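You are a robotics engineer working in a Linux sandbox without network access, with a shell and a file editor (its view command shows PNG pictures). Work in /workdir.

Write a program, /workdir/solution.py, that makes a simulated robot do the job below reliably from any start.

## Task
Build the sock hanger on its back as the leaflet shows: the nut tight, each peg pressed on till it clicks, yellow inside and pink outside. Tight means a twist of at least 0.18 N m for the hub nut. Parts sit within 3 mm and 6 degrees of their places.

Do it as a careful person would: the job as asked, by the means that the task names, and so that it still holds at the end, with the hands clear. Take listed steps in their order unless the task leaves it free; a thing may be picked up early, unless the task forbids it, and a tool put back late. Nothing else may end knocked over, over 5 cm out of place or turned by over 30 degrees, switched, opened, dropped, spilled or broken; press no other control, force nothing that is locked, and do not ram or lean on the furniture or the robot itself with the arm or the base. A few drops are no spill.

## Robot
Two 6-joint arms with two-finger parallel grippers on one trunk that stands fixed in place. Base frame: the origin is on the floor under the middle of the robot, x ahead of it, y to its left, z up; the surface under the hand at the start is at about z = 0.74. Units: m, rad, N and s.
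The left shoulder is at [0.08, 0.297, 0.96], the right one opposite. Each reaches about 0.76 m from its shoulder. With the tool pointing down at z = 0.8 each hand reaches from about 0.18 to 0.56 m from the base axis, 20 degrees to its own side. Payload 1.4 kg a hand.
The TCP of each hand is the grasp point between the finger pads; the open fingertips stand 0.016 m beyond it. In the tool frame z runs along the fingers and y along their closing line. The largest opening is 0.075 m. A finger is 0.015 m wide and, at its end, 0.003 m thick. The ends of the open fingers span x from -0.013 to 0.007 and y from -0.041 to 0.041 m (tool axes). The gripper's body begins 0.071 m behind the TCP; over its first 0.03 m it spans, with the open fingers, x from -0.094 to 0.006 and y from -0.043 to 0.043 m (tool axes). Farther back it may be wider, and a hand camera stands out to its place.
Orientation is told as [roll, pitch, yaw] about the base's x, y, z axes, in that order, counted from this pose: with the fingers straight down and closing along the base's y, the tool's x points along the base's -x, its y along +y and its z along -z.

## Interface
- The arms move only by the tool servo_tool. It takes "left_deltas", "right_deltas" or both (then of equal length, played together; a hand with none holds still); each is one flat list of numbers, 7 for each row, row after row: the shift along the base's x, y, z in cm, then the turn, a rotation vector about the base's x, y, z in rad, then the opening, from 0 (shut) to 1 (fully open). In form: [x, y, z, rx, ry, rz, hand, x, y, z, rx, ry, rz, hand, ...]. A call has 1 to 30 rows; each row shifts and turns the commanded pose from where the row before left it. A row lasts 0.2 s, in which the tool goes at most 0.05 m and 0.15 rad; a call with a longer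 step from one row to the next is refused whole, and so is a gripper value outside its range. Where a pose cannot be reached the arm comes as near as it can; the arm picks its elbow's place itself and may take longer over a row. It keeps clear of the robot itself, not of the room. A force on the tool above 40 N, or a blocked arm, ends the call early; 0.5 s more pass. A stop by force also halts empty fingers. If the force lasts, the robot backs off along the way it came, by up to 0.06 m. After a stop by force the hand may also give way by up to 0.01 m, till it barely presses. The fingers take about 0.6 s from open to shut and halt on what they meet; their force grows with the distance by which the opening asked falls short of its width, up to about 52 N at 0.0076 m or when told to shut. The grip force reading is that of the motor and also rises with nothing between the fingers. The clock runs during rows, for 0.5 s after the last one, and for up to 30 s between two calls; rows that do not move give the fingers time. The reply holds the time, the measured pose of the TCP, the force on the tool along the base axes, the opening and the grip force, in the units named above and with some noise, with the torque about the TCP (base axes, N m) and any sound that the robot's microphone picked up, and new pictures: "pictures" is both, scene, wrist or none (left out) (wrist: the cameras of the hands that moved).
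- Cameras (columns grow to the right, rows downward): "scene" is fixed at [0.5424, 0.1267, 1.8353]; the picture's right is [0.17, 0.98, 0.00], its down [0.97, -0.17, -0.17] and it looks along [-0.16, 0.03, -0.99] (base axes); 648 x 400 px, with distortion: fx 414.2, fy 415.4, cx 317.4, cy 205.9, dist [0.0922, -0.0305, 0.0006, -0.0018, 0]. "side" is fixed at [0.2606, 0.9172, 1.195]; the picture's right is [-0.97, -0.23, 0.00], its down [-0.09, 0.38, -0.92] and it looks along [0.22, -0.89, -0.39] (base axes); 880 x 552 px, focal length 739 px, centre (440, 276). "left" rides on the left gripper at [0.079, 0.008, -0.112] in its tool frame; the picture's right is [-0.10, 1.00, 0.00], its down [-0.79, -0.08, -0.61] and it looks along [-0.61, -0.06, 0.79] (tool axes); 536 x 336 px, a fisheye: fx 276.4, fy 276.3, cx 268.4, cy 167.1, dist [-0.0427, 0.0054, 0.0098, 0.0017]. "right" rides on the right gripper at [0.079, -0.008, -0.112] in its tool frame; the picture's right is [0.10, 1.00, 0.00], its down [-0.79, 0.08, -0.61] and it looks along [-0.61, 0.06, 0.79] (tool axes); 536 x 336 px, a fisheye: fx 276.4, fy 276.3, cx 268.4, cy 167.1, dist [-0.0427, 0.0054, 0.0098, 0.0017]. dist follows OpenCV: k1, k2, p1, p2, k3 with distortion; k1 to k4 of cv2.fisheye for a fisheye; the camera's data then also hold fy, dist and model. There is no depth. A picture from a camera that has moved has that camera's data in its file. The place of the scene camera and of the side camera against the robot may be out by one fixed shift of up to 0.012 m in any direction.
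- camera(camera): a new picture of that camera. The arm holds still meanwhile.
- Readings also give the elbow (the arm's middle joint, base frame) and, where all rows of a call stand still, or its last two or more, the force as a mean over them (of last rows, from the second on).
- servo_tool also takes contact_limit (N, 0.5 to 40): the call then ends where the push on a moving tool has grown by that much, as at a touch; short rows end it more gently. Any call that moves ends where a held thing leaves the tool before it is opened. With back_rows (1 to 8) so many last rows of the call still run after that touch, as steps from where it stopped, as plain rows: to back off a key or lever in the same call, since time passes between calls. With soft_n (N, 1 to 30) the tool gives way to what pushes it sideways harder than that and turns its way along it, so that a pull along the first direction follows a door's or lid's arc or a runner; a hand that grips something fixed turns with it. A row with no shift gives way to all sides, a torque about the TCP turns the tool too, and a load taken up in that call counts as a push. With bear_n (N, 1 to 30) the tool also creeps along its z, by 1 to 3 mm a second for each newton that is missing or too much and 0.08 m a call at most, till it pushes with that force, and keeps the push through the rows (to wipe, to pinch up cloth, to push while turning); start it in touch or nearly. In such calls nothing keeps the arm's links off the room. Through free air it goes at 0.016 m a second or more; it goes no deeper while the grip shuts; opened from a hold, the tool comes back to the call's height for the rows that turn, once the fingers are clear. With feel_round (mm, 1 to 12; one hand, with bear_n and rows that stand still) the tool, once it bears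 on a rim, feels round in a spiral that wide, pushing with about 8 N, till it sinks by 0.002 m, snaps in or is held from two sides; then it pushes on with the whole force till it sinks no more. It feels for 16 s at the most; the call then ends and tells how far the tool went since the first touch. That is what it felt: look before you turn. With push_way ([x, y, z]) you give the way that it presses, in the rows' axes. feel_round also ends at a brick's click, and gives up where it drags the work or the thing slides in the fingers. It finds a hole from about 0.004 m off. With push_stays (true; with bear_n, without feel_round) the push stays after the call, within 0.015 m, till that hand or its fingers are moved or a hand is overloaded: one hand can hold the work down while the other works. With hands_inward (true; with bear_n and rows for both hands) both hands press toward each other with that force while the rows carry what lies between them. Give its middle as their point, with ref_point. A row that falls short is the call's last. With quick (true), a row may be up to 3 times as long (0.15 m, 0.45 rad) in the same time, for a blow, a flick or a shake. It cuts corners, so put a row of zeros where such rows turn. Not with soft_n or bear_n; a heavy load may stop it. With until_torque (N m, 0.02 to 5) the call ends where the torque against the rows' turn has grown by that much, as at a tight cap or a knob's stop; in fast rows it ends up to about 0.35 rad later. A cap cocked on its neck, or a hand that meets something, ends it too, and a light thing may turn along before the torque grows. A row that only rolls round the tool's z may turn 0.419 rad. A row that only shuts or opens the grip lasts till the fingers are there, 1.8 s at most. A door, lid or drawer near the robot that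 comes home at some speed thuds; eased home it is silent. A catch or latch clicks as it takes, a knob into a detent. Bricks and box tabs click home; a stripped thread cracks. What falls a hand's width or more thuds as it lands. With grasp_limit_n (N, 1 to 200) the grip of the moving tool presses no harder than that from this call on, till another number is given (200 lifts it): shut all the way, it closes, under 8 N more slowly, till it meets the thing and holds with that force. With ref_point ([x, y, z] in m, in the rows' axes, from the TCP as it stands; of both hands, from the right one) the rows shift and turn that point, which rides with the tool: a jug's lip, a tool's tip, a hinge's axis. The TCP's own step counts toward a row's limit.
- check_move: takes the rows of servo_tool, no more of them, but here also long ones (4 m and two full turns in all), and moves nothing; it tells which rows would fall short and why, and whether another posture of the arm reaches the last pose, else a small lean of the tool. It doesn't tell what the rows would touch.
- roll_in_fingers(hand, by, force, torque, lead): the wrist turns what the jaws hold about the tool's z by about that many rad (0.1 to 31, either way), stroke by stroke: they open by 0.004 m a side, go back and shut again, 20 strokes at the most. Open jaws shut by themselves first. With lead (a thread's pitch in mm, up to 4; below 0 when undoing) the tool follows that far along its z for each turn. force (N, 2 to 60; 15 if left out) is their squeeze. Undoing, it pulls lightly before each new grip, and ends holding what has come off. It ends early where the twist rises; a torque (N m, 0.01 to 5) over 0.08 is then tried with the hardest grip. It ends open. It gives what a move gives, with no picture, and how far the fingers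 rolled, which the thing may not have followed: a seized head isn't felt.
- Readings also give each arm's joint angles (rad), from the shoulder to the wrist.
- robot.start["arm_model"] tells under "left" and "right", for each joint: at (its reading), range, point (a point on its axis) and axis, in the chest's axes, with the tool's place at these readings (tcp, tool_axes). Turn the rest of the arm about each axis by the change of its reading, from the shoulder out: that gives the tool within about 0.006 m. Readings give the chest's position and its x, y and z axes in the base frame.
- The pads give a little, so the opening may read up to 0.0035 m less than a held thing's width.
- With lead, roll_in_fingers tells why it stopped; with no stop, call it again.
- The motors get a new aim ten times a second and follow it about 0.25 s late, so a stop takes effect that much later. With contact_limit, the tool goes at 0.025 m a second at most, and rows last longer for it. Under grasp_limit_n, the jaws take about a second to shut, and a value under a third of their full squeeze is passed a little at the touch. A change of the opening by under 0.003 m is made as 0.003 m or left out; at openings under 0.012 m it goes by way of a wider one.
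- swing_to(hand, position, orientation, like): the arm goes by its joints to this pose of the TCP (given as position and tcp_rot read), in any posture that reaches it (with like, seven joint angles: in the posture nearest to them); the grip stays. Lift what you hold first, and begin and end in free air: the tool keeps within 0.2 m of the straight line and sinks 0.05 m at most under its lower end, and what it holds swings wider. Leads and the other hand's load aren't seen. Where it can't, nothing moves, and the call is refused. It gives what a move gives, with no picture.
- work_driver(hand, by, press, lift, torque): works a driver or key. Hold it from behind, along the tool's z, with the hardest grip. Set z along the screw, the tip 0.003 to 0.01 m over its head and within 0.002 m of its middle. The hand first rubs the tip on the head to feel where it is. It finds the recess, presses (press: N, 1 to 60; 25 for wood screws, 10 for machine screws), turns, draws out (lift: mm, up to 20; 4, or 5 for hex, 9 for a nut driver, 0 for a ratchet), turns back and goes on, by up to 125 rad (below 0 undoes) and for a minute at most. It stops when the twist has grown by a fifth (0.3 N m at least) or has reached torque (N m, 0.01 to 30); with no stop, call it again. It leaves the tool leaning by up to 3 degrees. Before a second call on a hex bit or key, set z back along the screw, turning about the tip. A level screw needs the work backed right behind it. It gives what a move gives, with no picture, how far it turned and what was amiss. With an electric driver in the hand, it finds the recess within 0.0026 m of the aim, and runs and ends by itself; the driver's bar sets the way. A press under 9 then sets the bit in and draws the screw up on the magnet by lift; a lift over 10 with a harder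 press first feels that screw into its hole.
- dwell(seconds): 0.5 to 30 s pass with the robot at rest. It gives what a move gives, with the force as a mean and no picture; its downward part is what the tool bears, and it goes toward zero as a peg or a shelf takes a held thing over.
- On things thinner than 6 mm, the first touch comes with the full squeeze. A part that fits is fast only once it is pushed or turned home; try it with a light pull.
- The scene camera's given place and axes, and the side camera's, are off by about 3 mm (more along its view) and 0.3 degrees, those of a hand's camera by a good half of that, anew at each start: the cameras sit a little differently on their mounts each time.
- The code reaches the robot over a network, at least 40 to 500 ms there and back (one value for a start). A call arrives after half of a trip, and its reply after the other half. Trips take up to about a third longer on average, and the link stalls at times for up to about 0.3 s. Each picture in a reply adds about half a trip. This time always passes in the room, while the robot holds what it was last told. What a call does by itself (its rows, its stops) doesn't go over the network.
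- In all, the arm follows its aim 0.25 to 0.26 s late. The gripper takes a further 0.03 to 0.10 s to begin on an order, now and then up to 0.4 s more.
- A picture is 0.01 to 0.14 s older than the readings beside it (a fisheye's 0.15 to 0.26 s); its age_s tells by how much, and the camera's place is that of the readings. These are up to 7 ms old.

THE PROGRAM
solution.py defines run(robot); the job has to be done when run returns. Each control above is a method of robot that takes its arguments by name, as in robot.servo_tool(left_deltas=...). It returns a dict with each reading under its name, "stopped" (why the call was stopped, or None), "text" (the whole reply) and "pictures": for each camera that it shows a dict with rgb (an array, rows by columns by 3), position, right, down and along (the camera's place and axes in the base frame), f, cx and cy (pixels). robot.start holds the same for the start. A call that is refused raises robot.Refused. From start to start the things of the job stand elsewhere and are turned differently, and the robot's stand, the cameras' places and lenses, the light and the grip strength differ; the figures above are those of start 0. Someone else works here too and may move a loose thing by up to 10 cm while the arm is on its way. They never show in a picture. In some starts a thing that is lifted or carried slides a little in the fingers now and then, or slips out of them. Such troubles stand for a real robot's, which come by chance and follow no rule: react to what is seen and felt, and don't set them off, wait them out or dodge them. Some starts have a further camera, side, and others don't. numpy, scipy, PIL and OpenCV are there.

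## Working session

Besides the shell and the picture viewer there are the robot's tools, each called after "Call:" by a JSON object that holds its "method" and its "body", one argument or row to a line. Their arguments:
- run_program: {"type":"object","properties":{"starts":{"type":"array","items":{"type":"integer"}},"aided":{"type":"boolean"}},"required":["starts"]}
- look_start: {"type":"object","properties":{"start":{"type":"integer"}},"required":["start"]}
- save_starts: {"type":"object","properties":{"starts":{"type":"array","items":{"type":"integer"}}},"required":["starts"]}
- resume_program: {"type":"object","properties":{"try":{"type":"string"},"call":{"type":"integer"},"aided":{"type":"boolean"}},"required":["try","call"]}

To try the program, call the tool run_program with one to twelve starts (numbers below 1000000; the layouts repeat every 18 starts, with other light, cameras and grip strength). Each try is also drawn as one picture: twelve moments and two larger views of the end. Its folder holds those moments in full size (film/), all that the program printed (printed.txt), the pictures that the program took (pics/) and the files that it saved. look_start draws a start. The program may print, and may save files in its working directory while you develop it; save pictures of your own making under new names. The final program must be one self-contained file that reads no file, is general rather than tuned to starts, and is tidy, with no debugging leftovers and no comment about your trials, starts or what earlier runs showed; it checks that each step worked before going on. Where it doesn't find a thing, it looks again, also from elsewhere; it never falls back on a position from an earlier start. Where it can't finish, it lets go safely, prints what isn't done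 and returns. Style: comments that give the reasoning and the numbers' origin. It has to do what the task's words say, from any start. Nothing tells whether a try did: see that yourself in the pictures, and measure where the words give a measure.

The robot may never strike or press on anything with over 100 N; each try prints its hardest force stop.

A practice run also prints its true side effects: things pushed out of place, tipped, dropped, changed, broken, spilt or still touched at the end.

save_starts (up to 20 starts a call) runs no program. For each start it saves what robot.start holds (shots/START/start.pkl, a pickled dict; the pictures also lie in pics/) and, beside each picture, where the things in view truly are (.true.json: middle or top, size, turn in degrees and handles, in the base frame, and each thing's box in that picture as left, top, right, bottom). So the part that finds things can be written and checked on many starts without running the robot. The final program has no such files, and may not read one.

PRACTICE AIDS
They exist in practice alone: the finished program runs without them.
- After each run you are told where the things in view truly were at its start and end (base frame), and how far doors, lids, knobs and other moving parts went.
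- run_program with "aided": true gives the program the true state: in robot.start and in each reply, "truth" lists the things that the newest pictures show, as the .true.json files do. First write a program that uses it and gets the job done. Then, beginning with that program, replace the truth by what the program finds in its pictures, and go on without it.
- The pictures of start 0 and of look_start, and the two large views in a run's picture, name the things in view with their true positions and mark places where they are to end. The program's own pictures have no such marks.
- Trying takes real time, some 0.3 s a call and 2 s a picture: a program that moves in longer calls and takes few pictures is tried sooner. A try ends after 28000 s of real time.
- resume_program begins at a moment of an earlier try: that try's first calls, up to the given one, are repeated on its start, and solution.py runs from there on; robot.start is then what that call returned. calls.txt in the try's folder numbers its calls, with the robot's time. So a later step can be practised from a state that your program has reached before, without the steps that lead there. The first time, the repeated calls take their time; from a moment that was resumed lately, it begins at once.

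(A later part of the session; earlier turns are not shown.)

```bash
cd /workdir && cat src/c_vision.py src/d_state.py
```

```text
# ------------------------------------------------------------------------------------ vision

def colour_maps(rgb):
    """For each colour that matters, how surely each pixel has it (0 to 1).

    The ratios of red and blue to green hardly change with shade or exposure.
    """
    light = np.log(cv2.GaussianBlur(rgb.astype(np.float32), (0, 0), 0.7) + 6)
    u, v, top = light[..., 0] - light[..., 1], light[..., 2] - light[..., 1], light.max(2)
    lit = ramp(top, np.log(26), np.log(40))
    purple = v / np.maximum(u, 0.1)
    maps = dict(
        teal=ramp(u, -0.28, -0.5) * ramp(v, 0.3, 0.15) * ramp(v - u, 0.2, 0.4) * lit,
        yellow=ramp(v, -0.7, -1.0) * ramp(u, 0.0, 0.1) * ramp(u, 0.7, 0.55) * lit,
        pink=ramp(u, 0.25, 0.45) * ramp(purple, 0.08, 0.2) * lit,
        red=ramp(u, 0.6, 0.9) * ramp(purple, 0.2, 0.1) * ramp(v, -0.45, -0.3) * lit,
        white=(ramp(u, -0.12, -0.05) * ramp(u, 0.3, 0.2) * ramp(v, -0.4, -0.28)
               * ramp(v, 0.25, 0.12) * ramp(top, np.log(60), np.log(95))),
        blue=ramp(v, 0.1, 0.25) * ramp(u, 0.2, 0.05) * ramp(u + v, -0.3, -0.1),
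        green=ramp(u, -0.05, -0.12) * ramp(v, -0.05, -0.12) * ramp(v - u, 0.3, 0.15))
    maps['ground'] = np.maximum(maps['blue'], maps['green'])
    return {name: values.astype(np.float32) for name, values in maps.items()}


def look_up(image, pixels):
    """The image's values between pixels; cv2.remap takes only maps of modest width."""
    flat = pixels.reshape(-1, 2).astype(np.float32)
    padded = np.pad(flat, ((0, 1024 - len(flat) % 1024), (0, 0))).reshape(-1, 1024, 2)
    values = cv2.remap(image, padded, None, cv2.INTER_LINEAR, borderMode=cv2.BORDER_REPLICATE)
    return values.reshape(-1, *image.shape[2:])[:len(flat)].reshape(
        *pixels.shape[:-1], *image.shape[2:])


class View:
    """A picture with its lens and, in T, the best guess at its camera's pose."""

    def __init__(self, picture):
        self.rgb = picture['rgb'].astype(np.float32)
        self.colours = colour_maps(self.rgb)
        self.size = np.array(self.rgb.shape[1::-1])
        self.f = np.array([picture['f'], picture.get('fy', picture['f'])])
        self.centre = np.array([picture['cx'], picture['cy']])
        self.dist = picture.get('dist', np.zeros(5))
        self.fisheye = picture.get('model') == 'fisheye'
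        axes = np.c_[picture['right'], picture['down'], picture['along']]
        self.T = self.given = pose(picture['position'], rot(rotvec(axes)))

    def _lens(self, flat):
        """Where the lens puts a ray; rays are told by their angle for a fisheye, else by slope."""
        k, r2 = self.dist, (flat ** 2).sum(-1, keepdims=True)
        if self.fisheye:
            return flat * (1 + r2 * (k[0] + r2 * (k[1] + r2 * (k[2] + r2 * k[3]))))
        skew = np.array([k[3], k[2]])
        radial = 1 + r2 * (k[0] + r2 * (k[1] + r2 * k[4]))
        return flat * (radial + 2 * (flat @ skew)[..., None]) + r2 * skew

    def project(self, points):
        p = (points - self.T[:3, 3]) @ self.T[:3, :3]
        r = np.linalg.norm(p[..., :2], axis=-1, keepdims=True) + 1e-12
        scale = np.arctan2(r, p[..., 2:]) / r if self.fisheye else 1 / p[..., 2:]
        return self._lens(p[..., :2] * scale) * self.f + self.centre

    def at_height(self, pixels, z):
        """Where the pixels' rays come down to a height; rays that don't are taken far away."""
        flat = wanted = (pixels - self.centre) / self.f
        for _ in range(8):
            flat = flat + 0.8 * (wanted - self._lens(flat))
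        r = np.linalg.norm(flat, axis=-1, keepdims=True) + 1e-12
        angle = r if self.fisheye else np.arctan(r)
        rays = np.concatenate([flat / r * np.sin(angle), np.cos(angle)], -1) @ self.T[:3, :3].T
        return self.T[:3, 3] + rays * (z - self.T[2, 3]) / np.minimum(rays[..., 2:], -1e-3)

    def shows(self, pixels):
        inside = ((pixels > 4) & (pixels < self.size - 5)).all(-1)
        if self.fisheye:  # its corners are dark
            inside &= np.linalg.norm(pixels - self.centre, axis=-1) < 0.52 * self.size[0]
        return inside

    def silhouette(self, solid, T, mask=None, corner=(0, 0)):
        mask = np.zeros(self.size[::-1], np.uint8) if mask is None else mask
        pixels = (self.project(carry(T, solid.corners)) - corner) * 8
        for piece in np.split(pixels, np.cumsum([len(p) for p in solid.pieces[:-1]])):
            cv2.fillConvexPoly(mask, cv2.convexHull(np.int32(piece)), 1, shift=3)
        return mask


class Edges:
    """The points of a solid's edges that a view should show, and how they move with the solid."""

    def __init__(self, view, solid, T, blockers):
        eye = carry(inverse(T), view.T[:3, 3])
        sight = unit(eye - solid.points)
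        f1, f2 = (solid.n1 * sight).sum(1), (solid.n2 * sight).sum(1)
        contour = ((f1 > 0) != (f2 > 0)) & solid.convex
        k = np.flatnonzero(contour | (solid.sharp & (f1 > 0.1) & (f2 > 0.1)))
        bulge = unit(solid.n1[k] + solid.n2[k])
        out = unit(np.cross(solid.along[k], sight[k]))
        out *= np.where((out * bulge).sum(1) < 0, -1, 1)[:, None]
        starts = solid.points[k] + 0.2 * MM * bulge + 0.3 * MM * sight[k]
        seen = ~solid.blocks(starts, eye)
        k, out, starts = k[seen], out[seen], carry(T, starts[seen])
        # On the outline the part's colour ends; other edges have the part on both sides.
        outline = contour[k] & ~solid.blocks(solid.points[k] + MM * out - 0.2 * sight[k], eye)
        points, out = carry(T, solid.points[k]), out @ T[:3, :3].T
        sunk = (points[:, 2] < MAT_TOP + CLOTH) & (solid is not SOLIDS['mat'])
        pixels = view.project(points)
        seen = view.shows(pixels)
        for other, at in blockers:
            back = inverse(at)
            seen[seen] = ~other.blocks(carry(back, starts[seen]), carry(back, view.T[:3, 3]))
        self.whole = outline.sum()
        points, out, along = points[seen], out[seen], solid.along[k[seen]] @ T[:3, :3].T
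        self.pixels, self.outline, self.sunk = pixels[seen], outline[seen], sunk[seen]
        self.along = unit(view.project(points + 0.1 * MM * along) - self.pixels)
        moved = (view.project(points + 0.1 * MM * out) - self.pixels) / (0.1 * MM)
        moved -= self.along * (moved * self.along).sum(1, keepdims=True)
        self.out = unit(moved)
        gain = out * np.linalg.norm(moved, axis=1, keepdims=True)
        self.jacobian = np.c_[gain, np.cross(points - carry(T, solid.middle), gain)]

    def across(self, offsets, part=slice(None)):
        return self.pixels[part, None] + offsets[..., None] * self.out[part, None]

    def find(self, view, colour, reach):
        """For each point, how many pixels farther out the picture has an edge, and how clear."""
        steps = np.arange(-reach - 2, reach + 2.01, 0.5)
        lines = self.across(steps)
        rgb = sum(look_up(view.rgb, lines + k * self.along[:, None]) for k in (-0.8, 0, 0.8)) / 3
        slope, ends = np.zeros((2, *rgb.shape[:2]))
        slope[:, 2:-2] = np.linalg.norm(rgb[:, 4:] - rgb[:, :-4], axis=2) / 2
        own = look_up(view.colours[colour], lines)
        ends[:, 4:-4] = own[:, :-8] * (1 - own[:, 8:])
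        peak = (slope >= np.roll(slope, 1, 1)) & (slope > np.roll(slope, -1, 1))
        merit = np.sqrt(slope) * peak * np.where(self.outline[:, None], 0.25 + ends, 1)
        merit *= np.exp(-0.8 * (steps / reach) ** 2) * (np.abs(steps) <= reach)
        rows, best = np.arange(len(merit)), np.clip(merit.argmax(1), 3, len(steps) - 4)
        a, b, c = (slope[rows, best + k] for k in (-1, 0, 1))
        found = steps[best] + np.clip(0.25 * (a - c) / np.minimum(a - 2 * b + c, -1e-6), -1, 1)
        # Blur makes the brighter side look up to half a pixel wider than it is.
        inner, outer = (rgb[rows, best + k] @ [0.3, 0.59, 0.11] for k in (-3, 3))
        found -= 0.5 * (inner - outer) / (inner + outer + 1)
        clear = ramp(b, 3, 14) * (merit[rows, best] > 0)
        return found, clear * np.where(self.outline, 0.3 + 0.7 * ends[rows, best], 0.8)


class Fit:
    """A solid's pose fitted to one view, starting from a guess with the given covariance.

    T            the pose found
    seen         the share of the outline that lies in view
    support      the share of that outline which the picture bears out
    score        edges borne out less edges missed, to choose between look-alike poses
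    information  and pull: what the picture says about the twist from the guess, for the filter
    """
    LEAST_POINTS = 12
    NOISE = 0.8  # pixels; wide, since neighbouring points err alike
    TRIALS = np.random.default_rng(0).normal(size=(1500, 6)) * np.linspace(0, 1.5, 1500)[:, None]

    def __init__(self, view, solid, colour, guess, covariance, blockers):
        self.T, self.seen, self.support, self.score, self.good = guess, 0, 0, -np.inf, False
        self.information, self.pull = np.zeros((6, 6)), np.zeros(6)
        middle, twist = carry(guess, solid.middle), np.zeros(6)
        edges = Edges(view, solid, guess, blockers)
        if edges.outline.sum() < self.LEAST_POINTS:
            return
        doubt = np.sqrt((edges.jacobian @ covariance * edges.jacobian).sum(1).mean())
        if doubt > 2:
            twist = self._rough(view.colours[colour], edges, covariance, doubt)
        for reach in [r for r in (14, 8, 5) if r < 2 * doubt] + [3, 2]:
            edges = Edges(view, solid, twisted(guess, twist, middle), blockers)
            if edges.outline.sum() < self.LEAST_POINTS:
                return
            found, clear = edges.find(view, colour, reach)
            J, step = edges.jacobian, np.zeros(6)
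            for _ in range(4):  # least squares, heeding ever less the points that disagree
                weight = clear * np.where(edges.sunk, 0.1, 1) / self.NOISE ** 2
                weight /= 1 + ((found - J @ step) / (reach / 3)) ** 2
                self.information = J.T @ (J * weight[:, None])
                self.pull = self.information @ twist + J.T @ (weight * found)
                step = covariance @ np.linalg.solve(
                    np.eye(6) + self.information @ covariance, self.pull) - twist
            twist = twist + step
        slack = np.where(edges.sunk, 2.5, 1)
        match = clear * np.exp(-0.5 * ((found - J @ step) / slack) ** 2)
        self.T = twisted(guess, twist, middle)
        self.seen = edges.outline.sum() / edges.whole
        self.support = match[edges.outline].mean()
        self.good = self.support > 0.45
        self.edges = edges
        self.score = (match - 0.25)[~edges.sunk].sum()
        self.score += 60 * self._hole_contrast(view, solid)

    def _hole_contrast(self, view, solid):
        """How much darker the hole is than the face round it; a hole that isn't there counts against."""
        for centre, radius, facing in solid.holes:
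            if facing @ unit(carry(inverse(self.T), view.T[:3, 3]) - centre) > 0.4:
                rings = centre + np.array([0.45, 1.55])[:, None, None] * ring(radius, 0, 12)
                pixels = view.project(carry(self.T, rings))
                if view.shows(pixels).all():
                    hole, face = np.median(look_up(view.rgb, pixels).max(2), axis=1)
                    return ramp(hole / (face + 1), 0.95, 0.6) - 0.5
        return 0

    def _rough(self, own, edges, covariance, doubt):
        """Of many likely twists, the one whose outline best parts the colour from the rest."""
        values, vectors = np.linalg.eigh(covariance)
        twists = self.TRIALS * np.sqrt(np.maximum(values, 0)) @ vectors.T
        some = np.flatnonzero(edges.outline)[::1 + edges.outline.sum() // 80]
        shifts, gap = edges.jacobian[some] @ twists.T, 1.5 + doubt / 6
        own = cv2.GaussianBlur(own, (0, 0), gap / 2)
        contrast = (look_up(own, edges.across(shifts - gap, some))
                    - look_up(own, edges.across(shifts + gap, some)))
        return twists[np.argmax(contrast.mean(0) - 0.005 * (self.TRIALS ** 2).sum(1))]


# ---------------------------------------------------------------------- what is known, and how well

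class Filter:
    """One Kalman filter over the errors of all poses. Each owner keeps its own best guess."""

    def __init__(self):
        self.P, self.owners = np.zeros((0, 0)), []

    def enrol(self, owner, covariance):
        self.P = block_diag(self.P, covariance)
        self.owners.append(owner)
        return slice(len(self.P) - len(covariance), len(self.P))

    def covariance(self, G):
        return G @ self.P @ G.T

    def correct(self, G, information, pull):
        """Takes in a measurement of G times the errors, given in information form."""
        PG = self.P @ G.T
        gain = PG @ np.linalg.inv(np.eye(len(G)) + information @ G @ PG)
        self.P = self.P - gain @ information @ PG.T
        self.P = (self.P + self.P.T) / 2
        step = gain @ pull
        for owner in self.owners:
            owner.absorb(step[owner.slot])

    def replace(self, slot, G, noise=0):
        """The errors in that slot become G times the present errors, plus fresh noise."""
        A = np.eye(len(self.P))
        A[slot] = G
        self.P = A @ self.P @ A.T
        self.P[slot, slot] += noise


class Part:
    """A part, with its pose T in the frame of its carrier: a hand, another part or the room."""

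    def __init__(self, state, kind, colour):
        self.state, self.kind, self.colour, self.solid = state, kind, colour, SOLIDS[kind]
        self.T = self.carrier = None
        self.slot = state.enrol(self, np.zeros((6, 6)))

    def __str__(self):
        return f'{self.colour} {self.kind}'

    def frame(self):
        return self.carrier.where() if self.carrier else np.eye(4)

    def where(self):
        return self.frame() @ self.T

    def middle(self):
        return carry(self.where(), self.solid.middle)

    def jacobian(self, at):
        """How the part's twist at a point follows from the filter's errors."""
        G = self.carrier.jacobian(at) if self.carrier else np.zeros((6, len(self.state.P)))
        G[:, self.slot] += lever(self.middle(), at) @ twist_axes(self.frame()[:3, :3])
        return G

    def absorb(self, step):
        if self.T is not None:
            self.T = twisted(self.T, step, carry(self.T, self.solid.middle))

    def put(self, T, covariance, carrier=None):
        """Starts afresh from this pose."""
        self.T, self.carrier = T, carrier
        self.state.replace(self.slot, 0, covariance)

    def give_to(self, carrier):
        """From now on the part moves with this carrier."""
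        T, at = self.where(), self.middle()
        G = self.jacobian(at) - (carrier.jacobian(at) if carrier else 0)
        self.carrier = carrier
        self.T = inverse(self.frame()) @ T
        self.state.replace(self.slot, twist_axes(self.frame()[:3, :3].T) @ G)

    def loosen(self, covariance, about=None):
        """The part may have moved on its carrier; the covariance is in the carrier's axes."""
        L = np.eye(6) if about is None else lever(about, carry(self.T, self.solid.middle))
        self.state.P[self.slot, self.slot] += L @ covariance @ L.T

    def tie(self, T, covariance, about):
        """Takes in that the part must lie about so on its carrier."""
        G = np.zeros((6, len(self.state.P)))
        G[:, self.slot] = lever(carry(self.T, self.solid.middle), about)
        information = np.linalg.inv(covariance)
        self.state.correct(G, information, information @ twist_between(self.T, T, about))


class Mishap(Exception):
    """A step went otherwise than planned; whoever catches it looks afresh and tries again."""


class Hand:
    """An arm: its readings, their errors as far as they are known, and its moves."""
    # The errors, in this order: the joints' zeros, the arm's stand, what these two leave
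    # unexplained in the present posture, and the camera's seat on the gripper.
    JOINTS, STAND, LOCAL, SEAT = (slice(k, k + 6) for k in range(0, 24, 6))
    LOCAL_ERROR = spread(0.8, 0.2)
    FULL_OPENING = 0.075

    def __init__(self, robot, name, state):
        self.robot, self.name, self.state = robot, name, state
        self.side = 1 if name == 'left' else -1
        self.linkage = Linkage(robot.start['arm_model'][name], robot.start['chest position'])
        self.errors = np.zeros(24)
        self.slot = state.enrol(self, block_diag(
            np.eye(6) * (2 * DEG) ** 2, spread(12, 0.5), self.LOCAL_ERROR, spread(1.8, 0.2)))
        self.q, self.opening = None, self.FULL_OPENING
        self.read(robot.start)

    def read(self, reply):
        q = np.array(reply[self.name + '_joint angles'])[Linkage.USED]
        if self.q is not None:  # the local error is forgotten over about half a radian
            kept = np.exp(-np.linalg.norm(q - self.q) / 0.5)
            local = np.arange(len(self.state.P))[self.slot][self.LOCAL]
            slot = slice(local[0], local[-1] + 1)
            self.errors[self.LOCAL] *= kept
            self.state.replace(slot, kept * np.eye(len(self.state.P))[slot],
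                               (1 - kept ** 2) * self.LOCAL_ERROR)
        R = Rotation.from_euler('xyz', reply[self.name + '_tcp_rot']).as_matrix() @ DOWN
        self.q, self.reading = q, pose(reply[self.name + '_position'], R)
        self.width = reply[self.name + '_width']
        self.force = np.array(reply.get(self.name + '_mean force',
                                        reply[self.name + '_wrist_force']))
        self._update()

    def absorb(self, step):
        self.errors += step
        self._update()

    def _update(self):
        self.stand = twisted(np.eye(4), self.errors[self.STAND], self.linkage.base)
        T, self.axes, self.points = self.linkage.forward(self.q + self.errors[self.JOINTS], True)
        T = self.stand @ T @ inverse(self.linkage.forward(self.q)) @ self.reading
        self.T = twisted(T, self.errors[self.LOCAL], T[:3, 3])

    def where(self):
        return self.T

    def camera(self, view):
        seat = twisted(np.eye(4), self.errors[self.SEAT], np.zeros(3))
        return self.T @ inverse(self.reading) @ view.given @ seat

    def jacobian(self, at, view=None):
        """How the twist of the tool, or of the view's camera, follows from the filter's errors."""
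        G = np.zeros((6, len(self.state.P)))
        own = G[:, self.slot]
        own[:, self.JOINTS] = np.c_[np.cross(self.axes, at - np.array(self.points)), self.axes].T
        own[:, self.STAND] = lever(self.linkage.base, at)
        own[:, self.LOCAL] = lever(self.T[:3, 3], at)
        if view:
            own[:, self.SEAT] = lever(view.T[:3, 3], at) @ twist_axes(view.T[:3, :3])
        return G

    def solve(self, T):
        """The joint readings that truly put the tool at these poses, and the room they leave."""
        return self.linkage.solve(inverse(self.stand) @ T, self.errors[self.JOINTS])

    def tool_at(self, q):
        return self.stand @ self.linkage.forward(q + self.errors[self.JOINTS])

    def reading_for(self, T):
        T = twisted(T, -self.errors[self.LOCAL], T[:3, 3])
        q = self.solve(T)[0]
        return T @ inverse(self.tool_at(q)) @ self.linkage.forward(q)

    def play(self, steps, rest=0, **options):
        """Sends rows of (shift, turn) and then that many still ones."""
        steps = np.vstack([np.reshape(steps, (-1, 6)), np.zeros((rest, 6))])
        rows = np.c_[steps[:, :3] * 100, steps[:, 3:],
                     np.full(len(steps), self.opening / self.FULL_OPENING)]
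        for chunk in np.array_split(rows, -(-len(rows) // 30)):
            reply = self.robot.servo_tool(**{self.name + '_deltas': chunk.ravel().tolist()},
                                          **options)
            self.read(reply)
            if reply['stopped']:
                break
        return reply

    def steps_to(self, T, pace):
        """Equal rows for the straight way to a true pose, at most that many m in each."""
        twist = twist_between(self.reading, self.reading_for(T), self.reading[:3, 3])
        rows = int(max(np.linalg.norm(twist[:3]) / pace, np.linalg.norm(twist[3:]) / 0.1)) + 1
        return np.tile(twist / rows, (rows, 1))

    def steps_along(self, q):
        """Rows along a closely sampled path of the joints, within the limits for one row."""
        steps, last, poses = [], self.reading, self.linkage.forward(q)
        for k, T in enumerate(poses):
            twist = twist_between(last, T, last[:3, 3])
            if (np.linalg.norm(twist[:3]) > 0.028 or np.linalg.norm(twist[3:]) > 0.11
                    or k == len(poses) - 1):
                steps.append(twist)
                last = T
        return np.array(steps)
```

```bash
cd /workdir && cat src/e_world.py dev/lib.py dev/t_survey.py dev/exp_survey.py dev/rec.py dev/build.py dev/par.sh
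```

```text
# ------------------------------------------------------------------- finding and following parts

KIT = ([('hub', 'teal')] + [('arm', 'white')] * 4
       + [('hook', 'teal'), ('disc', 'white'), ('nut', 'red')]
       + [('peg', 'yellow')] * 4 + [('peg', 'pink')] * 4)

# The ways in which a part can lie, the right way up first, each with the headings that look
# different. A peg tapers by 4 degrees, which is how it lies on a narrow side.
ALL_ROUND = np.arange(0, 360, 10) * DEG
UPRIGHT, OVER = np.eye(4), turn(X, np.pi)
RESTS = dict(
    hub=[(UPRIGHT, ALL_ROUND)],
    arm=[(turn(X, a * DEG), ALL_ROUND) for a in (0, 90, -90)],
    hook=[(UPRIGHT, ALL_ROUND), (OVER, ALL_ROUND)],
    disc=[(UPRIGHT, [0]), (OVER, [0])],
    nut=[(UPRIGHT, [0]), (OVER, [0]), (turn(X, 90 * DEG), ALL_ROUND[:18:2])],
    peg=[(UPRIGHT, ALL_ROUND[:18:3]), (turn(Y, 94 * DEG), ALL_ROUND),
         (turn(Y, 90 * DEG) @ turn(Z, 90 * DEG), ALL_ROUND)])

# What the gripper hides from its own camera, with a margin for the camera's seat.
FINGERS = {side: Solid(finger_pieces(side, 0, 1.5), spacing=50) for side in (1, -1)}
PALM = Solid([block(-94, 10, 66, -100, -60)], spacing=50)


def tilt(T):
    return np.arccos(np.clip(T[..., 2, 2], -1, 1))


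def distance_to(mask):
    return cv2.distanceTransform(np.uint8(~mask), cv2.DIST_L2, 5)


class World:
    """The mat, the parts and the hands, kept up to date from the pictures."""
    MODEL_ERROR = spread(0.2, 0.3)  # no single picture is believed more closely than this
    MAT_ERROR = spread(2, 0.4)      # the cloth's edge is soft

    def __init__(self, robot):
        self.robot, self.state = robot, Filter()
        self.hands = [Hand(robot, name, self.state) for name in ('left', 'right')]
        self.mat = Part(self.state, 'mat', 'blue')
        self.parts = [Part(self.state, *item) for item in KIT]
        self.bare = np.zeros(GRID.shape[:2], bool)  # where a picture has shown table or mat

    def known(self):
        return [part for part in self.parts if part.T is not None]

    def off_mat(self, points):
        """How far the points lie outside the mat's edge; below zero on it."""
        return (np.abs(carry(inverse(self.mat.T), points)[..., :2]) - MAT_HALF).max(-1)

    def ground(self, points):
        return np.where(self.off_mat(points) < 0, MAT_TOP, TABLE_TOP)

    def set_down(self, solid, T):
        """The pose moved up or down till it stands on what is under its middle."""
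        lowest = carry(T, solid.corners)[..., 2].min(-1)
        return raised(T, self.ground(carry(T, solid.middle)) - lowest)

    def doubt(self, part, T, shift, angle):
        """Covariance of a part at rest: it lies level unless it reaches across the mat's edge."""
        off = self.off_mat(carry(T, part.solid.corners))
        if off.min() < 4 * MM and off.max() > -4 * MM:
            lean = min(20, 0.3 / part.solid.radius)  # the 7 mm step tips small parts most
            return spread([shift, shift, 3], [lean, lean, angle])
        if part.kind == 'peg' and tilt(T) < 0.5:  # on its holder pin it may stand a bit high
            return spread([shift, shift, 0.5], [1, 1, angle])
        return spread([shift, shift, 0.2], [0.3, 0.3, angle])

    def find_mat(self, view):
        """Takes the largest blue patch for the mat."""
        _, labels, stats, _ = cv2.connectedComponentsWithStats(
            np.uint8(view.colours['blue'] > 0.5))
        if len(stats) < 2:
            return False
        pixels = np.argwhere(labels == 1 + stats[1:, cv2.CC_STAT_AREA].argmax())[:, ::-1]
        centre, size, angle = cv2.minAreaRect(np.float32(view.at_height(pixels, MAT_TOP)[:, :2]))
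        missing = np.abs(2 * MAT_HALF - np.sort(size)) / 2 / MM  # part of it may be out of view
        if missing.max() > 100:
            return False
        angle = wrap(2 * (angle + 90 * (size[0] > size[1])) * DEG) / 2
        self.mat.put(pose([*centre, MAT_TOP]) @ turn(Z, angle),
                     spread([*(missing + 4), 0], [0, 0, 0.5]))
        return True

    def note_bare_ground(self, view):
        pixels = view.project(np.dstack([GRID, np.full(GRID.shape[:2], TABLE_TOP)]))
        self.bare |= view.shows(pixels) & (look_up(view.colours['ground'], pixels) > 0.7)

    def blockers(self, view, hand, T, part):
        """The solids that may hide some of a part at that pose."""
        found = []
        if hand:
            found = [(solid, hand.T @ pose([0, side * hand.width / 2, 0]))
                     for side, solid in FINGERS.items()] + [(PALM, hand.T)]
        sight = carry(T, part.solid.middle) - view.T[:3, 3]
        for other in self.known():
            aside = np.linalg.norm(np.cross(other.middle() - view.T[:3, 3], unit(sight)))
            if other is not part and aside < other.solid.radius + part.solid.radius:
                found.append((other.solid, other.where()))
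        return found

    def _relative(self, view, hand, part):
        at = part.middle()
        return part.jacobian(at) - hand.jacobian(at, view)

    def _fit(self, view, hand, part, extra=0):
        T = part.where()
        covariance = self.state.covariance(self._relative(view, hand, part)) + extra
        return Fit(view, part.solid, part.colour, T, covariance + self.MODEL_ERROR,
                   self.blockers(view, hand, T, part))

    def _learn(self, view, hand, part, fit):
        error = self.MAT_ERROR if part is self.mat else self.MODEL_ERROR
        soften = np.linalg.inv(np.eye(6) + fit.information @ error)
        self.state.correct(self._relative(view, hand, part),
                           soften @ fit.information, soften @ fit.pull)
        view.T = hand.camera(view)

    def align(self, view, hand):
        """First sets the camera right on the mat's outline, which can't be mistaken."""
        before = self.state.P
        for _ in range(2):  # the second time from close by, where the model is linear
            self.state.P = before
            fit = self._fit(view, hand, self.mat)
            if fit.support > 0.3:
                self._learn(view, hand, self.mat, fit)

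    def follow(self, view, hand):
        """Fits the known parts, the best seen first. Returns each part's fit."""
        def size(part):
            return part.solid.radius / np.linalg.norm(part.middle() - view.T[:3, 3]) ** 2

        fits = {}
        for part in sorted(self.known(), key=size, reverse=True):
            if np.linalg.norm(part.middle() - view.T[:3, 3]) > 0.5:
                continue
            fit = fits[part] = self._fit(view, hand, part)
            if fit.good:
                self._learn(view, hand, part, fit)
            elif fit.seen > 0.6 and fit.support < 0.2 and part.carrier is None:
                part.T = None  # it is no longer there
        return fits

    def _open_pixels(self, view, hand, but=None):
        """Which pixels are explained, and which may show a part that is not known yet."""
        hidden = np.zeros(view.size[::-1], np.uint8)
        for solid, T in self.blockers(view, hand, np.eye(4), self.mat)[:3 * bool(hand)]:
            view.silhouette(solid, T, hidden)
        for part in self.known():
            if part is not but:
                view.silhouette(part.solid, part.where(), hidden)
        pixels = np.dstack(np.meshgrid(*map(np.arange, view.size)))
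        hidden = (distance_to(hidden > 0) < 2.5) | ~view.shows(pixels)
        spots = view.at_height(pixels, MAT_TOP)
        distance = np.linalg.norm(spots - view.T[:3, 3], axis=2)
        # No part is wider than 9 cm; what covers more is the leaflet, the basket or the floor.
        scale = distance / view.f[0]
        bulky = distance_to((view.colours['ground'] > 0.5) | hidden) * scale > 0.055
        steep = view.T[2, 3] - MAT_TOP > 0.55 * distance
        return hidden, (steep & ~hidden & (distance_to(bulky) * scale > 0.055)
                        & (self.off_mat(spots.reshape(-1, 3)) < 0.2).reshape(steep.shape))

    def _guesses(self, view, part, blob, hidden):
        """Poses of a part on a blob of its colour, each with how well the outlines agree."""
        solid, centre = part.solid, np.argwhere(blob).mean(0)[::-1]
        spot = view.at_height(centre, MAT_TOP)
        reach = int(1.3 * solid.radius / np.linalg.norm(spot - view.T[:3, 3]) * view.f[0]) + 6
        x, y, w, h = cv2.boundingRect(np.uint8(blob))
        evidence = np.pad((2 * view.colours[part.colour] - 1) * ~hidden, reach)
        evidence = evidence[y:y + h + 2 * reach, x:x + w + 2 * reach]
        guesses = []
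        for rest, headings in RESTS[part.kind]:
            shape = rest @ pose(-solid.middle)
            z = carry(self.set_down(solid, pose(spot) @ shape), solid.middle)[2]
            for R in turn(Z, headings) @ shape:
                inside = view.silhouette(solid, pose(view.at_height(centre, z)) @ R,
                                         np.zeros((2 * reach + 1,) * 2, np.uint8), centre - reach)
                around = cv2.dilate(inside, np.ones((9, 9))) - cv2.dilate(inside, np.ones((3, 3)))
                template = np.float32(inside / inside.sum() - around / max(1, around.sum())) / 2
                _, best, _, shift = cv2.minMaxLoc(
                    cv2.matchTemplate(evidence, template, cv2.TM_CCORR))
                T = pose(view.at_height(np.add(shift, (x, y)), z)) @ R
                guesses.append((best, self.set_down(solid, T)))
        return guesses

    def _identify(self, view, hand, parts, blob, hidden):
        """Which of these parts the blob is, and how it lies: (part, guess, fit) or None."""
        guesses = [(score, part, T) for part in parts
                   for score, T in self._guesses(view, part, blob, hidden)]
        least = max(0.4, max(guess[0] for guess in guesses) - 0.12)
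        found, free = [], np.maximum(view.colours['ground'], hidden)
        for score, part, T in guesses:
            if score > least:
                fit = Fit(view, part.solid, part.colour, T, self.doubt(part, T, 2, 5)
                          + spread(1.5, 0.5), self.blockers(view, hand, T, part))
                if fit.good and fit.seen > 0.65:
                    # A part has mat or table round it; the basket's rim and the leaflet don't.
                    around = fit.edges.across(np.array([6.]), fit.edges.outline)
                    if (look_up(free, around) > 0.4).mean() > 0.72:
                        found.append((fit.score + 12 * (tilt(T) < 0.5), part, fit.T))
        return max(found, key=lambda entry: entry[0], default=None)

    def discover(self, view, hand):
        """Looks for the parts that are not known, blob by blob, the nearest first."""
        tried = np.zeros(view.size[::-1], bool)
        while True:
            missing = {(part.kind, part.colour): part for part in self.parts if part.T is None}
            if not missing:
                return
            hidden, usable = self._open_pixels(view, hand)
            blobs = [(colour, blob) for colour in sorted({colour for _, colour in missing})
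                     for blob in self.blobs(view, colour, usable & ~tried)]
            for colour, blob in sorted(blobs, key=lambda entry: -entry[1].sum()):
                parts = [part for part in missing.values() if part.colour == colour]
                found = self._identify(view, hand, parts, blob, hidden)
                if found:
                    self._adopt(view, hand, *found[1:])
                    break
                tried |= blob
            else:
                return

    def blobs(self, view, colour, usable):
        mask = cv2.morphologyEx(np.uint8(usable & (view.colours[colour] > 0.5)), cv2.MORPH_OPEN,
                                np.ones((3, 3)))
        count, labels, stats, centres = cv2.connectedComponentsWithStats(mask)
        for k in range(1, count):
            distance = np.linalg.norm(view.at_height(centres[k], MAT_TOP) - view.T[:3, 3])
            if stats[k, cv2.CC_STAT_AREA] * (distance / view.f[0] / MM) ** 2 > 120:  # mm^2
                yield labels == k

    def _adopt(self, view, hand, part, T):
        """Enters a part as lying in the way of rest nearest to this pose."""
        rest = max((rest for rest, _ in RESTS[part.kind]), key=lambda rest: T[2, :3] @ rest[2, :3])
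        level = rotvec((T @ inverse(rest))[:3, :3]) * Z
        T = pose(carry(T, part.solid.middle), rot(level)) @ rest @ pose(-part.solid.middle)
        T = self.set_down(part.solid, T)
        part.put(T, self.doubt(part, T, 5, 8))
        self._learn(view, hand, part, self._fit(view, hand, part))
import glob, pickle, json, sys, time
for _f in sorted(glob.glob('/workdir/src/[a-z]_*.py')): exec(compile(open(_f).read(), _f, 'exec'))
np.set_printoptions(precision=2, suppress=True, linewidth=170)
def unpack(r):
    r = dict(r); r['pictures'] = {k: dict(v, rgb=cv2.imdecode(np.frombuffer(v['rgb'], np.uint8), 1)) for k, v in r['pictures'].items()}; return r
def load_log(run): return pickle.load(open(f'/workdir/runs/{run}/log.pkl', 'rb'))
class Fake:
    def __init__(s, start): s.start = start
def truth_of(st):
    T = {}
    for s in (st % 18, st % 18 + 18):
        for f in glob.glob(f'/workdir/shots/{s}/pics/*.true.json'):
            for t in json.load(open(f))['things']: T[(t['name'], tuple(np.round(t['centre'], 2)))] = t
    return list(T.values())
def kind_of(t):
    n = t['name']; kind = [k for k in ('nut', 'peg', 'arm', 'hub', 'hook', 'disc') if k in n][0]
    return kind, dict(nut='red', arm='white', disc='white', hub='teal', hook='teal').get(kind) or n.split()[0]
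def pose_of(t):
    kind = kind_of(t)[0]; R = turn(Z, (t['yaw'] + (90 if kind == 'hub' else 0)) * DEG)
    return pose([*t['centre'][:2], t['foot_top_z'][0]]) @ R @ pose(-SOLIDS[kind].middle * [1, 1, 0])
def overlay(w, view, hand, scale=2, parts=None):
    im = cv2.resize((255 * (view.rgb / 255) ** 0.8).astype(np.uint8), None, fx=scale, fy=scale, interpolation=cv2.INTER_CUBIC)
    for p in parts or (w.known() + [w.mat]):
        e = Edges(view, p.solid, p.where(), w.blockers(view, hand, p.where(), p))
        for px, ol in zip(e.pixels, e.outline):
            cv2.circle(im, tuple(int(v) for v in ((px + 0.5) * scale - 0.5) * 16), 9, (255, 0, 0) if ol else (255, 160, 0), -1, cv2.LINE_AA, 4)
    return im
def sheet(ims, cols, out='/workdir/v/m1.png'):
    ims = list(ims) + [ims[0] * 0] * (-len(ims) % cols)
    cv2.imwrite(out, np.vstack([np.hstack(ims[i:i + cols]) for i in range(0, len(ims), cols)])[..., ::-1])
from lib import *
def survey(run, show=False):
    st = int(run.split('start')[1]); log = load_log(run); w = World(Fake(unpack(log[0][2]))); ims = []
    t0 = time.time()
    for name, kw, r in log[1:]:
        r = unpack(r)
        if 'scene' in r['pictures']: v = View(r['pictures']['scene']); assert w.find_mat(v); w.note_bare_ground(v); continue
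        for h in w.hands:
            if h.name + '_deltas' in kw: h.read(r)
            if h.name in r['pictures']:
                v = View(r['pictures'][h.name]); v.T = h.camera(v); w.align(v, h); fits = w.follow(v, h); w.discover(v, h); w.note_bare_ground(v)
                if show:
                    ims.append(overlay(w, v, h, 1.5)[:380]); print(h.name, ' '.join(f'{p.kind}:{f.seen:.1f}/{f.support:.2f}' for p, f in fits.items() if f.seen > 0))
    tr = truth_of(st); out = []; d = []
    for t in tr:
        c = [p for p in w.known() if (p.kind, p.colour) == kind_of(t)]
        p = min(c, key=lambda p: np.linalg.norm(p.middle() - t['centre']), default=None)
        if p is None or np.linalg.norm(p.middle() - t['centre']) > 0.03: out.append(f"MISSING {t['name']} {t['centre']}"); continue
        d.append((p, t, (p.middle() - t['centre']) / MM))
    m = np.median([x[2] for x in d], 0)
    for p, t, e in d:
        dy = wrap(heading(p.where()) - heading(pose_of(t))) / DEG
        if p.kind == 'peg': dy = wrap(2 * dy * DEG) / 2 / DEG
        if p.kind in ('disc', 'nut'): dy = 0
        dt = tilt(p.where()) / DEG - t['tilt']
        if np.abs(e - m).max() > 2.5 or abs(dy) > 3 or abs(dt) > 3: out.append(f"{p} d={e - m} yaw {dy:.0f} tilt {tilt(p.where()) / DEG:.0f}/{t['tilt']}")
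    print(run, f'{time.time() - t0:.0f}s', len(w.known()), 'shift', m, *out, sep=' | ')
    if show: sheet(ims, 2)
    return w
if __name__ == '__main__':
    for run in sys.argv[1:]: survey(run if 'start' in run else '007_start' + run, len(sys.argv) == 2)

def jline(a, b):
    return np.linspace(a, b, int(np.abs(b - a).max() / 0.012) + 2)[1:]
def tool(p, yaw, tilt): return pose(p, rot([0, 0, yaw]) @ rot([0, -tilt, 0]) @ DOWN)
def run(robot):
    robot = Rec(robot)
    st = Filter(); H = [Hand(robot, n, st) for n in ('left', 'right')]
    try:
        for h in H:
            h.park = h.solve(tool([0.26, 0.58 * h.side, 1.0], 0.95 * h.side, 0))[0]
            r = h.play(h.steps_along(jline(h.q, h.park)))
            if r['stopped'] or np.abs(h.q - h.park).max() > 0.03: print('park', r['text'])
        r = robot.camera(camera='scene')
        v = View(r['pictures']['scene'])
        n, lab, stats, _ = cv2.connectedComponentsWithStats(np.uint8(v.colours['blue'] > 0.5))
        px = np.argwhere(lab == 1 + stats[1:, 4].argmax())[:, ::-1]
        (cx, cy), size, ang = cv2.minAreaRect(np.float32(v.at_height(px, MAT_TOP)[:, :2]))
        print('mat', cx, cy, size, ang)
        for h in H:
            for dx, dy, yaw in ((-0.07, 0.33, 0.15), (0.10, 0.33, 0.3), (0.10, 0.10, -0.55), (-0.08, 0.10, -0.1)):
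                tgt = np.array([cx + dx, cy + dy * h.side, MAT_TOP]); a = 19 * DEG
                for tilt in (0, 0.15, 0.3, 0.45, -0.1):
                    T = tool([0, 0, 0], yaw * h.side, tilt)
                    T[:3, 3] = tgt - T[:3, :3] @ (np.array([0.079, 0, -0.112]) + 0.31 * np.array([-np.sin(a), 0, np.cos(a)]))
                    q, room = h.solve(T)
                    if room > 0.05: break
                else: print('no pose', h.name, dx, dy, room)
                r = h.play(h.steps_along(jline(h.q, q)), rest=1, pictures='wrist')
                if r['stopped'] or np.abs(h.q - q).max() > 0.03: print(h.name, dx, dy, T[:3, 3], tilt, r['text'][:400])
            h.play(h.steps_along(jline(h.q, h.park)))
    finally: robot.save()

import pickle, time, traceback
np.set_printoptions(precision=2, suppress=True, linewidth=170)
class Rec:
    """Dev: records all calls."""
    def __init__(s, robot):
        s.robot, s.start, s.Refused, s.log = robot, robot.start, robot.Refused, []
        s.log.append(('start', {}, s.pack(robot.start))); s.last = robot.start
    def pack(s, r):
        r = dict(r); r['pictures'] = {k: dict(v, rgb=cv2.imencode('.png', v['rgb'])[1].tobytes()) for k, v in r.get('pictures', {}).items()}
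        return r
    def __getattr__(s, name):
        def call(**kw):
            r = getattr(s.robot, name)(**kw); s.log.append((name, kw, s.pack(r))); s.last = r; return r
        return call
    def save(s): pickle.dump(s.log, open('log.pkl', 'wb'))
"""build.py [extra files...]: joins src/*.py (and dev extras) into solution.py"""
import sys, glob
files = sorted(glob.glob('/workdir/src/[a-z]_*.py')) + sys.argv[1:]
open('/workdir/solution.py', 'w').write(''.join(open(f).read() for f in files))
#!/bin/bash
# par.sh script args... : runs the args in two halves
s=$1; shift; export OMP_NUM_THREADS=1 OPENBLAS_NUM_THREADS=1
n=$(( ($# + 1) / 2 ))
python $s "${@:1:n}" > /tmp/p1.txt 2>&1 &
python $s "${@:n+1}" > /tmp/p2.txt 2>&1
wait; cat /tmp/p1.txt /tmp/p2.txt
```

View /workdir/start0/pics/000_scene.png

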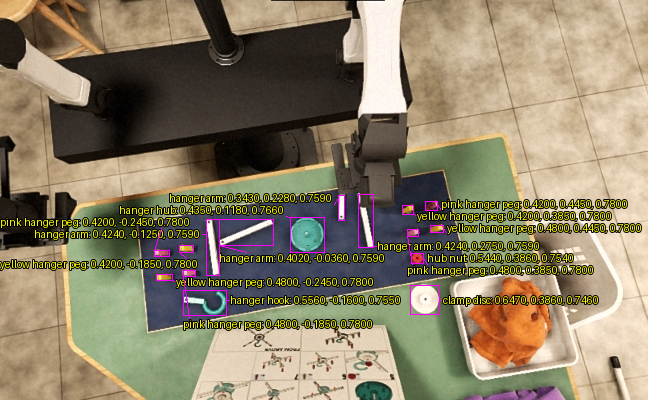

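```bash
cd /workdir/dev && ./par.sh t_survey.py 0 1 2 4 5 6 8 9 10 11 15 16; ls ../runs ../v; cat z.py
```

```text
007_start0 | 11s | 16 | shift | [-2.73 -3.8   0.31] | yellow peg d=[-0.12  2.1  -0.96] yaw -27 tilt 1/0 | yellow peg d=[ 0.42 -1.78  0.21] yaw 9 tilt 1/0 | yellow peg d=[ 5.69 -3.42  0.19] yaw 82 tilt 1/0 | pink peg d=[-1.38  0.43  0.27] yaw -18 tilt 2/0 | pink peg d=[-0.09  1.46 -0.15] yaw 7 tilt 1/0 | pink peg d=[ 0.09 -3.02  0.04] yaw -5 tilt 0/0
007_start1 | 13s | 16 | shift | [-2.26 -7.57  0.36] | teal hub d=[-0.56  0.13 -1.13] yaw -90 tilt 0/0 | white arm d=[ 0.92  4.84 -5.45] yaw 179 tilt 91/0 | yellow peg d=[-0.03  0.75  0.41] yaw -4 tilt 1/0 | yellow peg d=[2.   1.59 0.8 ] yaw -24 tilt 2/0 | yellow peg d=[-0.22 -1.26  0.14] yaw -55 tilt 0/0 | yellow peg d=[ 6.88 -3.15  0.2 ] yaw 82 tilt 2/0 | pink peg d=[-3.15 -1.09  0.26] yaw -20 tilt 1/0 | pink peg d=[0.31 0.72 0.31] yaw 6 tilt 1/0 | pink peg d=[-0.76 -1.43  0.04] yaw 8 tilt 2/0 | pink peg d=[ 0.6  -2.23  0.21] yaw -5 tilt 1/0
007_start2 | 11s | 16 | shift | [-3.08 -2.79  0.38] | white arm d=[-9.98 -0.05 -0.64] yaw 1 tilt 1/0 | teal hook d=[ 5.29 -2.17 -2.93] yaw 1 tilt 179/8 | yellow peg d=[-0.47  1.24  0.59] yaw -5 tilt 1/0 | yellow peg d=[-0.08  1.94  0.09] yaw 6 tilt 1/0 | yellow peg d=[ 2.27 -1.58  0.05] yaw 8 tilt 0/0 | yellow peg d=[ 2.76 -2.67  0.33] yaw -7 tilt 1/0 | pink peg d=[-0.29  1.46  0.69] yaw -6 tilt 1/0 | pink peg d=[-0.81  1.65  0.16] yaw 4 tilt 0/0 | pink peg d=[ 1.71 -2.2   0.48] yaw 18 tilt 2/0 | pink peg d=[ 2.66 -2.88 -0.05] yaw -7 tilt 0/0
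007_start4 | 14s | 16 | shift | [-1.72  0.68  0.42] | teal hub d=[-0.72  0.21 -0.12] yaw 103 tilt 1/0 | white disc d=[-0.66 -1.2  -7.14] yaw 0 tilt 176/6 | red nut d=[2.6  0.59 0.24] yaw 0 tilt 108/36 | yellow peg d=[4.34 3.07 0.04] yaw -17 tilt 2/0 | yellow peg d=[ 4.83 -0.94 -0.04] yaw -35 tilt 1/0 | yellow peg d=[-0.73  1.87  0.29] yaw -63 tilt 1/0 | yellow peg d=[ 3.46 -1.71  0.23] yaw 77 tilt 3/0 | pink peg d=[-2.2  -0.17  0.12] yaw -11 tilt 3/0 | pink peg d=[ 3.62 -1.89  0.07] yaw -69 tilt 1/0 | pink peg d=[-0.92  0.36  0.3 ] yaw 10 tilt 2/0 | pink peg d=[-0.73  1.15 -0.26] yaw -6 tilt 0/0
007_start5 | 15s | 16 | shift | [0.55 5.39 0.35] | white arm d=[  0.86 -23.01   3.26] yaw -179 tilt 9/0 | white arm d=[-1.64  1.24 -0.52] yaw -180 tilt 0/0 | white arm d=[-24.62  -4.4   -0.4 ] yaw 0 tilt 0/0 | yellow peg d=[-1.88  1.41 -0.1 ] yaw -7 tilt 0/0 | yellow peg d=[1.34 1.84 0.15] yaw -66 tilt 2/0 | yellow peg d=[ 2.14 -0.95  0.34] yaw 9 tilt 0/0 | yellow peg d=[ 2.52 -1.68  0.04] yaw -6 tilt 1/0 | pink peg d=[-1.54  1.52  0.68] yaw -8 tilt 0/0 | pink peg d=[-3.86 -0.13 -0.04] yaw -44 tilt 2/0 | pink peg d=[ 1.96 -0.94  0.56] yaw 6 tilt 1/0 | pink peg d=[ 2.06 -2.09  0.07] yaw -7 tilt 1/0
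007_start6 | 11s | 16 | shift | [3.72 5.5  0.4 ] | white arm d=[-0.93  0.28 -0.66] yaw -180 tilt 1/0 | red nut d=[-2.71  1.55  5.38] yaw 0 tilt 90/0 | yellow peg d=[-0.53  1.13  0.62] yaw -6 tilt 1/0 | yellow peg d=[-0.22  0.88  0.47] yaw 3 tilt 1/0 | yellow peg d=[ 0.29 -1.68  0.27] yaw 9 tilt 1/0 | yellow peg d=[ 4.83 -4.63  0.21] yaw 73 tilt 2/0 | pink peg d=[0.16 1.22 0.7 ] yaw -5 tilt 1/0 | pink peg d=[ 0.15 -1.96  0.59] yaw 7 tilt 1/0 | pink peg d=[ 0.51 -2.67 -0.07] yaw -8 tilt 1/0
007_start8 | 13s | 15 | shift | [-0.22 -5.35  0.4 ] | MISSING hanger arm [0.339, -0.117, 0.759] | MISSING hub nut [0.443, 0.367, 0.75] | white arm d=[-1.27 -0.6  -0.03] yaw -179 tilt 1/0 | yellow peg d=[-0.06  0.03  0.33] yaw -4 tilt 1/0 | yellow peg d=[ 0.42  0.77 -0.02] yaw 7 tilt 1/0 | pink peg d=[-2.15 -0.87 -0.28] yaw 25 tilt 2/0 | pink peg d=[-0.06  0.38  0.46] yaw 5 tilt 0/0 | pink peg d=[-2.96 -1.02 -0.14] yaw 64 tilt 2/0
007_start9 | 12s | 16 | shift | [10.14 -2.78  0.38] | MISSING hanger arm [0.307, -0.246, 0.759] | MISSING yellow hanger peg [0.38, -0.345, 0.78] | yellow peg d=[-0.08  1.28  0.14] yaw -6 tilt 1/0 | yellow peg d=[0.02 2.44 0.67] yaw 5 tilt 1/0 | yellow peg d=[ 0.11 -0.81  0.27] yaw 6 tilt 1/0 | pink peg d=[0.4  1.51 0.32] yaw -4 tilt 1/0 | pink peg d=[-0.01  2.3  -0.13] yaw 5 tilt 0/0 | pink peg d=[-1.75 -1.29 -0.3 ] yaw 17 tilt 2/0 | pink peg d=[ 0.11 -1.18  0.2 ] yaw -4 tilt 0/0
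007_start10 | 11s | 16 | shift | [-7.53  0.69  0.41] | teal hook d=[ 3.42 -1.34 -1.3 ] yaw 1 tilt 1/0 | red nut d=[-0.93  1.56 -0.1 ] yaw 0 tilt 91/43 | yellow peg d=[-0.96  0.76  0.7 ] yaw -5 tilt 1/0 | yellow peg d=[0.04 1.01 0.52] yaw -22 tilt 1/0 | yellow peg d=[ 1.73 -1.49  0.  ] yaw 7 tilt 0/0 | yellow peg d=[ 2.35 -2.32  0.07] yaw -5 tilt 2/0 | pink peg d=[-0.45  0.76  0.39] yaw -7 tilt 0/0 | pink peg d=[-1.17  0.88  0.13] yaw 5 tilt 1/0 | pink peg d=[ 2.46 -2.41 -0.  ] yaw -8 tilt 1/0
007_start11 | 11s | 16 | shift | [ 3.55 -3.3   0.25] | MISSING hanger arm [0.282, -0.195, 0.759] | MISSING yellow hanger peg [0.43, -0.295, 0.78] | white arm d=[ 1.95  1.02 -3.62] yaw -179 tilt 80/0 | yellow peg d=[0.33 0.77 0.57] yaw -5 tilt 0/0 | yellow peg d=[1.15 2.05 0.47] yaw -20 tilt 1/0 | yellow peg d=[-0.71 -2.98 -0.13] yaw 2 tilt 1/0 | pink peg d=[1.39 0.91 0.57] yaw -6 tilt 1/0 | pink peg d=[-1.28  0.66 -0.14] yaw 7 tilt 2/0 | pink peg d=[-0.14 -3.28  0.46] yaw 6 tilt 0/0 | pink peg d=[-0.97 -3.53  0.21] yaw -5 tilt 0/0
007_start15 | 7s | 16 | shift | [7.45 4.93 0.35] | MISSING hanger arm [0.27, 0.006, 0.758] | MISSING hanger arm [0.301, -0.159, 0.759] | white arm d=[ 0.81  4.54 -5.56] yaw 0 tilt 91/0 | yellow peg d=[0.99 0.47 0.54] yaw -8 tilt 1/0 | yellow peg d=[1.61 0.66 0.32] yaw 5 tilt 1/0 | yellow peg d=[-2.7  -0.95 -0.09] yaw 0 tilt 2/0 | yellow peg d=[-2.86 -2.6  -0.13] yaw 1 tilt 1/0 | pink peg d=[1.17 0.29 0.4 ] yaw -6 tilt 0/0 | pink peg d=[1.06 1.21 0.29] yaw 4 tilt 0/0 | pink peg d=[-2.78 -2.36  0.58] yaw 15 tilt 2/0 | pink peg d=[-2.77 -2.11  0.01] yaw -7 tilt 1/0
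007_start16 | 7s | 16 | shift | [10.46  1.83  0.24] | MISSING hanger arm [0.308, -0.177, 0.759] | white disc d=[-1.28  1.16  0.  ] yaw 0 tilt 180/0 | yellow peg d=[ 0.27  0.34 -0.07] yaw -7 tilt 1/0 | yellow peg d=[-0.42  2.02  1.06] yaw 4 tilt 0/0 | yellow peg d=[ 1.15 -2.02  0.15] yaw 10 tilt 1/0 | yellow peg d=[ 2.29 -3.27  0.58] yaw -1 tilt 1/0 | pink peg d=[-1.38  0.5   0.16] yaw 27 tilt 2/0 | pink peg d=[-0.73  1.21  0.2 ] yaw 3 tilt 0/0 | pink peg d=[ 1.67 -3.52 -0.23] yaw -5 tilt 1/0
../runs:
002_start1
003_start0
004_start3
006_start3
007_start0
007_start1
007_start10
007_start11
007_start15
007_start16
007_start2
007_start4
007_start5
007_start6
007_start8
007_start9

../v:
a.png
b.png
m1.png
m2.png
scenes0.png
scenes1.png
tops.png
import sys
from PIL import Image
import numpy as np
def z(items,out,cols,s,rot=False,gam=1.0):
    ims=[]
    for f,c in items:
        i=Image.open(f).convert('RGB').crop(c)
        if gam!=1: i=Image.fromarray((255*(np.array(i)/255)**gam).astype('uint8'))
        i=i.resize((int(i.width*s),int(i.height*s)),Image.BICUBIC)
        ims.append(i.rotate(180) if rot else i)
    w=max(i.width for i in ims); h=max(i.height for i in ims)
    W=Image.new('RGB',(w*min(cols,len(ims)),h*((len(ims)+cols-1)//cols)))
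    for k,i in enumerate(ims): W.paste(i,((k%cols)*w,(k//cols)*h))
    W.save(out)
```

```bash
cd /workdir/dev && python t_survey.py 0 | cut -c1-260; python -c "
import cv2; print(cv2.imread('/workdir/v/m1.png').shape)"
```

```text
left 
left arm:0.3/0.92 peg:1.0/0.40 peg:1.0/0.54 hub:0.2/0.53 nut:1.0/0.76
left hub:1.0/0.57 disc:1.0/0.75
left arm:0.8/0.94 arm:0.6/0.73 arm:1.0/0.85 hub:0.8/0.67 peg:1.0/0.53 peg:1.0/0.09 peg:1.0/0.66 peg:1.0/0.73 disc:0.2/0.00 nut:1.0/0.90
right arm:0.9/0.71 arm:1.0/0.55 peg:1.0/0.15 hub:1.0/0.61
right peg:0.5/0.76 peg:1.0/0.26
right hook:0.9/0.60 hub:1.0/0.38 arm:0.7/0.84 arm:1.0/0.85
right arm:1.0/0.64 arm:0.9/0.87 arm:1.0/0.87 hub:0.8/0.50 arm:1.0/0.85 hook:0.2/0.61 peg:1.0/0.64 peg:1.0/0.84 peg:1.0/0.75 peg:1.0/0.33 peg:1.0/0.76
007_start0 | 12s | 16 | shift | [-2.73 -3.8   0.31] | yellow peg d=[-0.12  2.1  -0.96] yaw -27 tilt 1/0 | yellow peg d=[ 0.42 -1.78  0.21] yaw 9 tilt 1/0 | yellow peg d=[ 5.69 -3.42  0.19] yaw 82 tilt 1/0 | pink peg d=[-1.38  0.43  0.27] yaw -18 tilt 2/0 | pin
(1520, 1608, 3)
```

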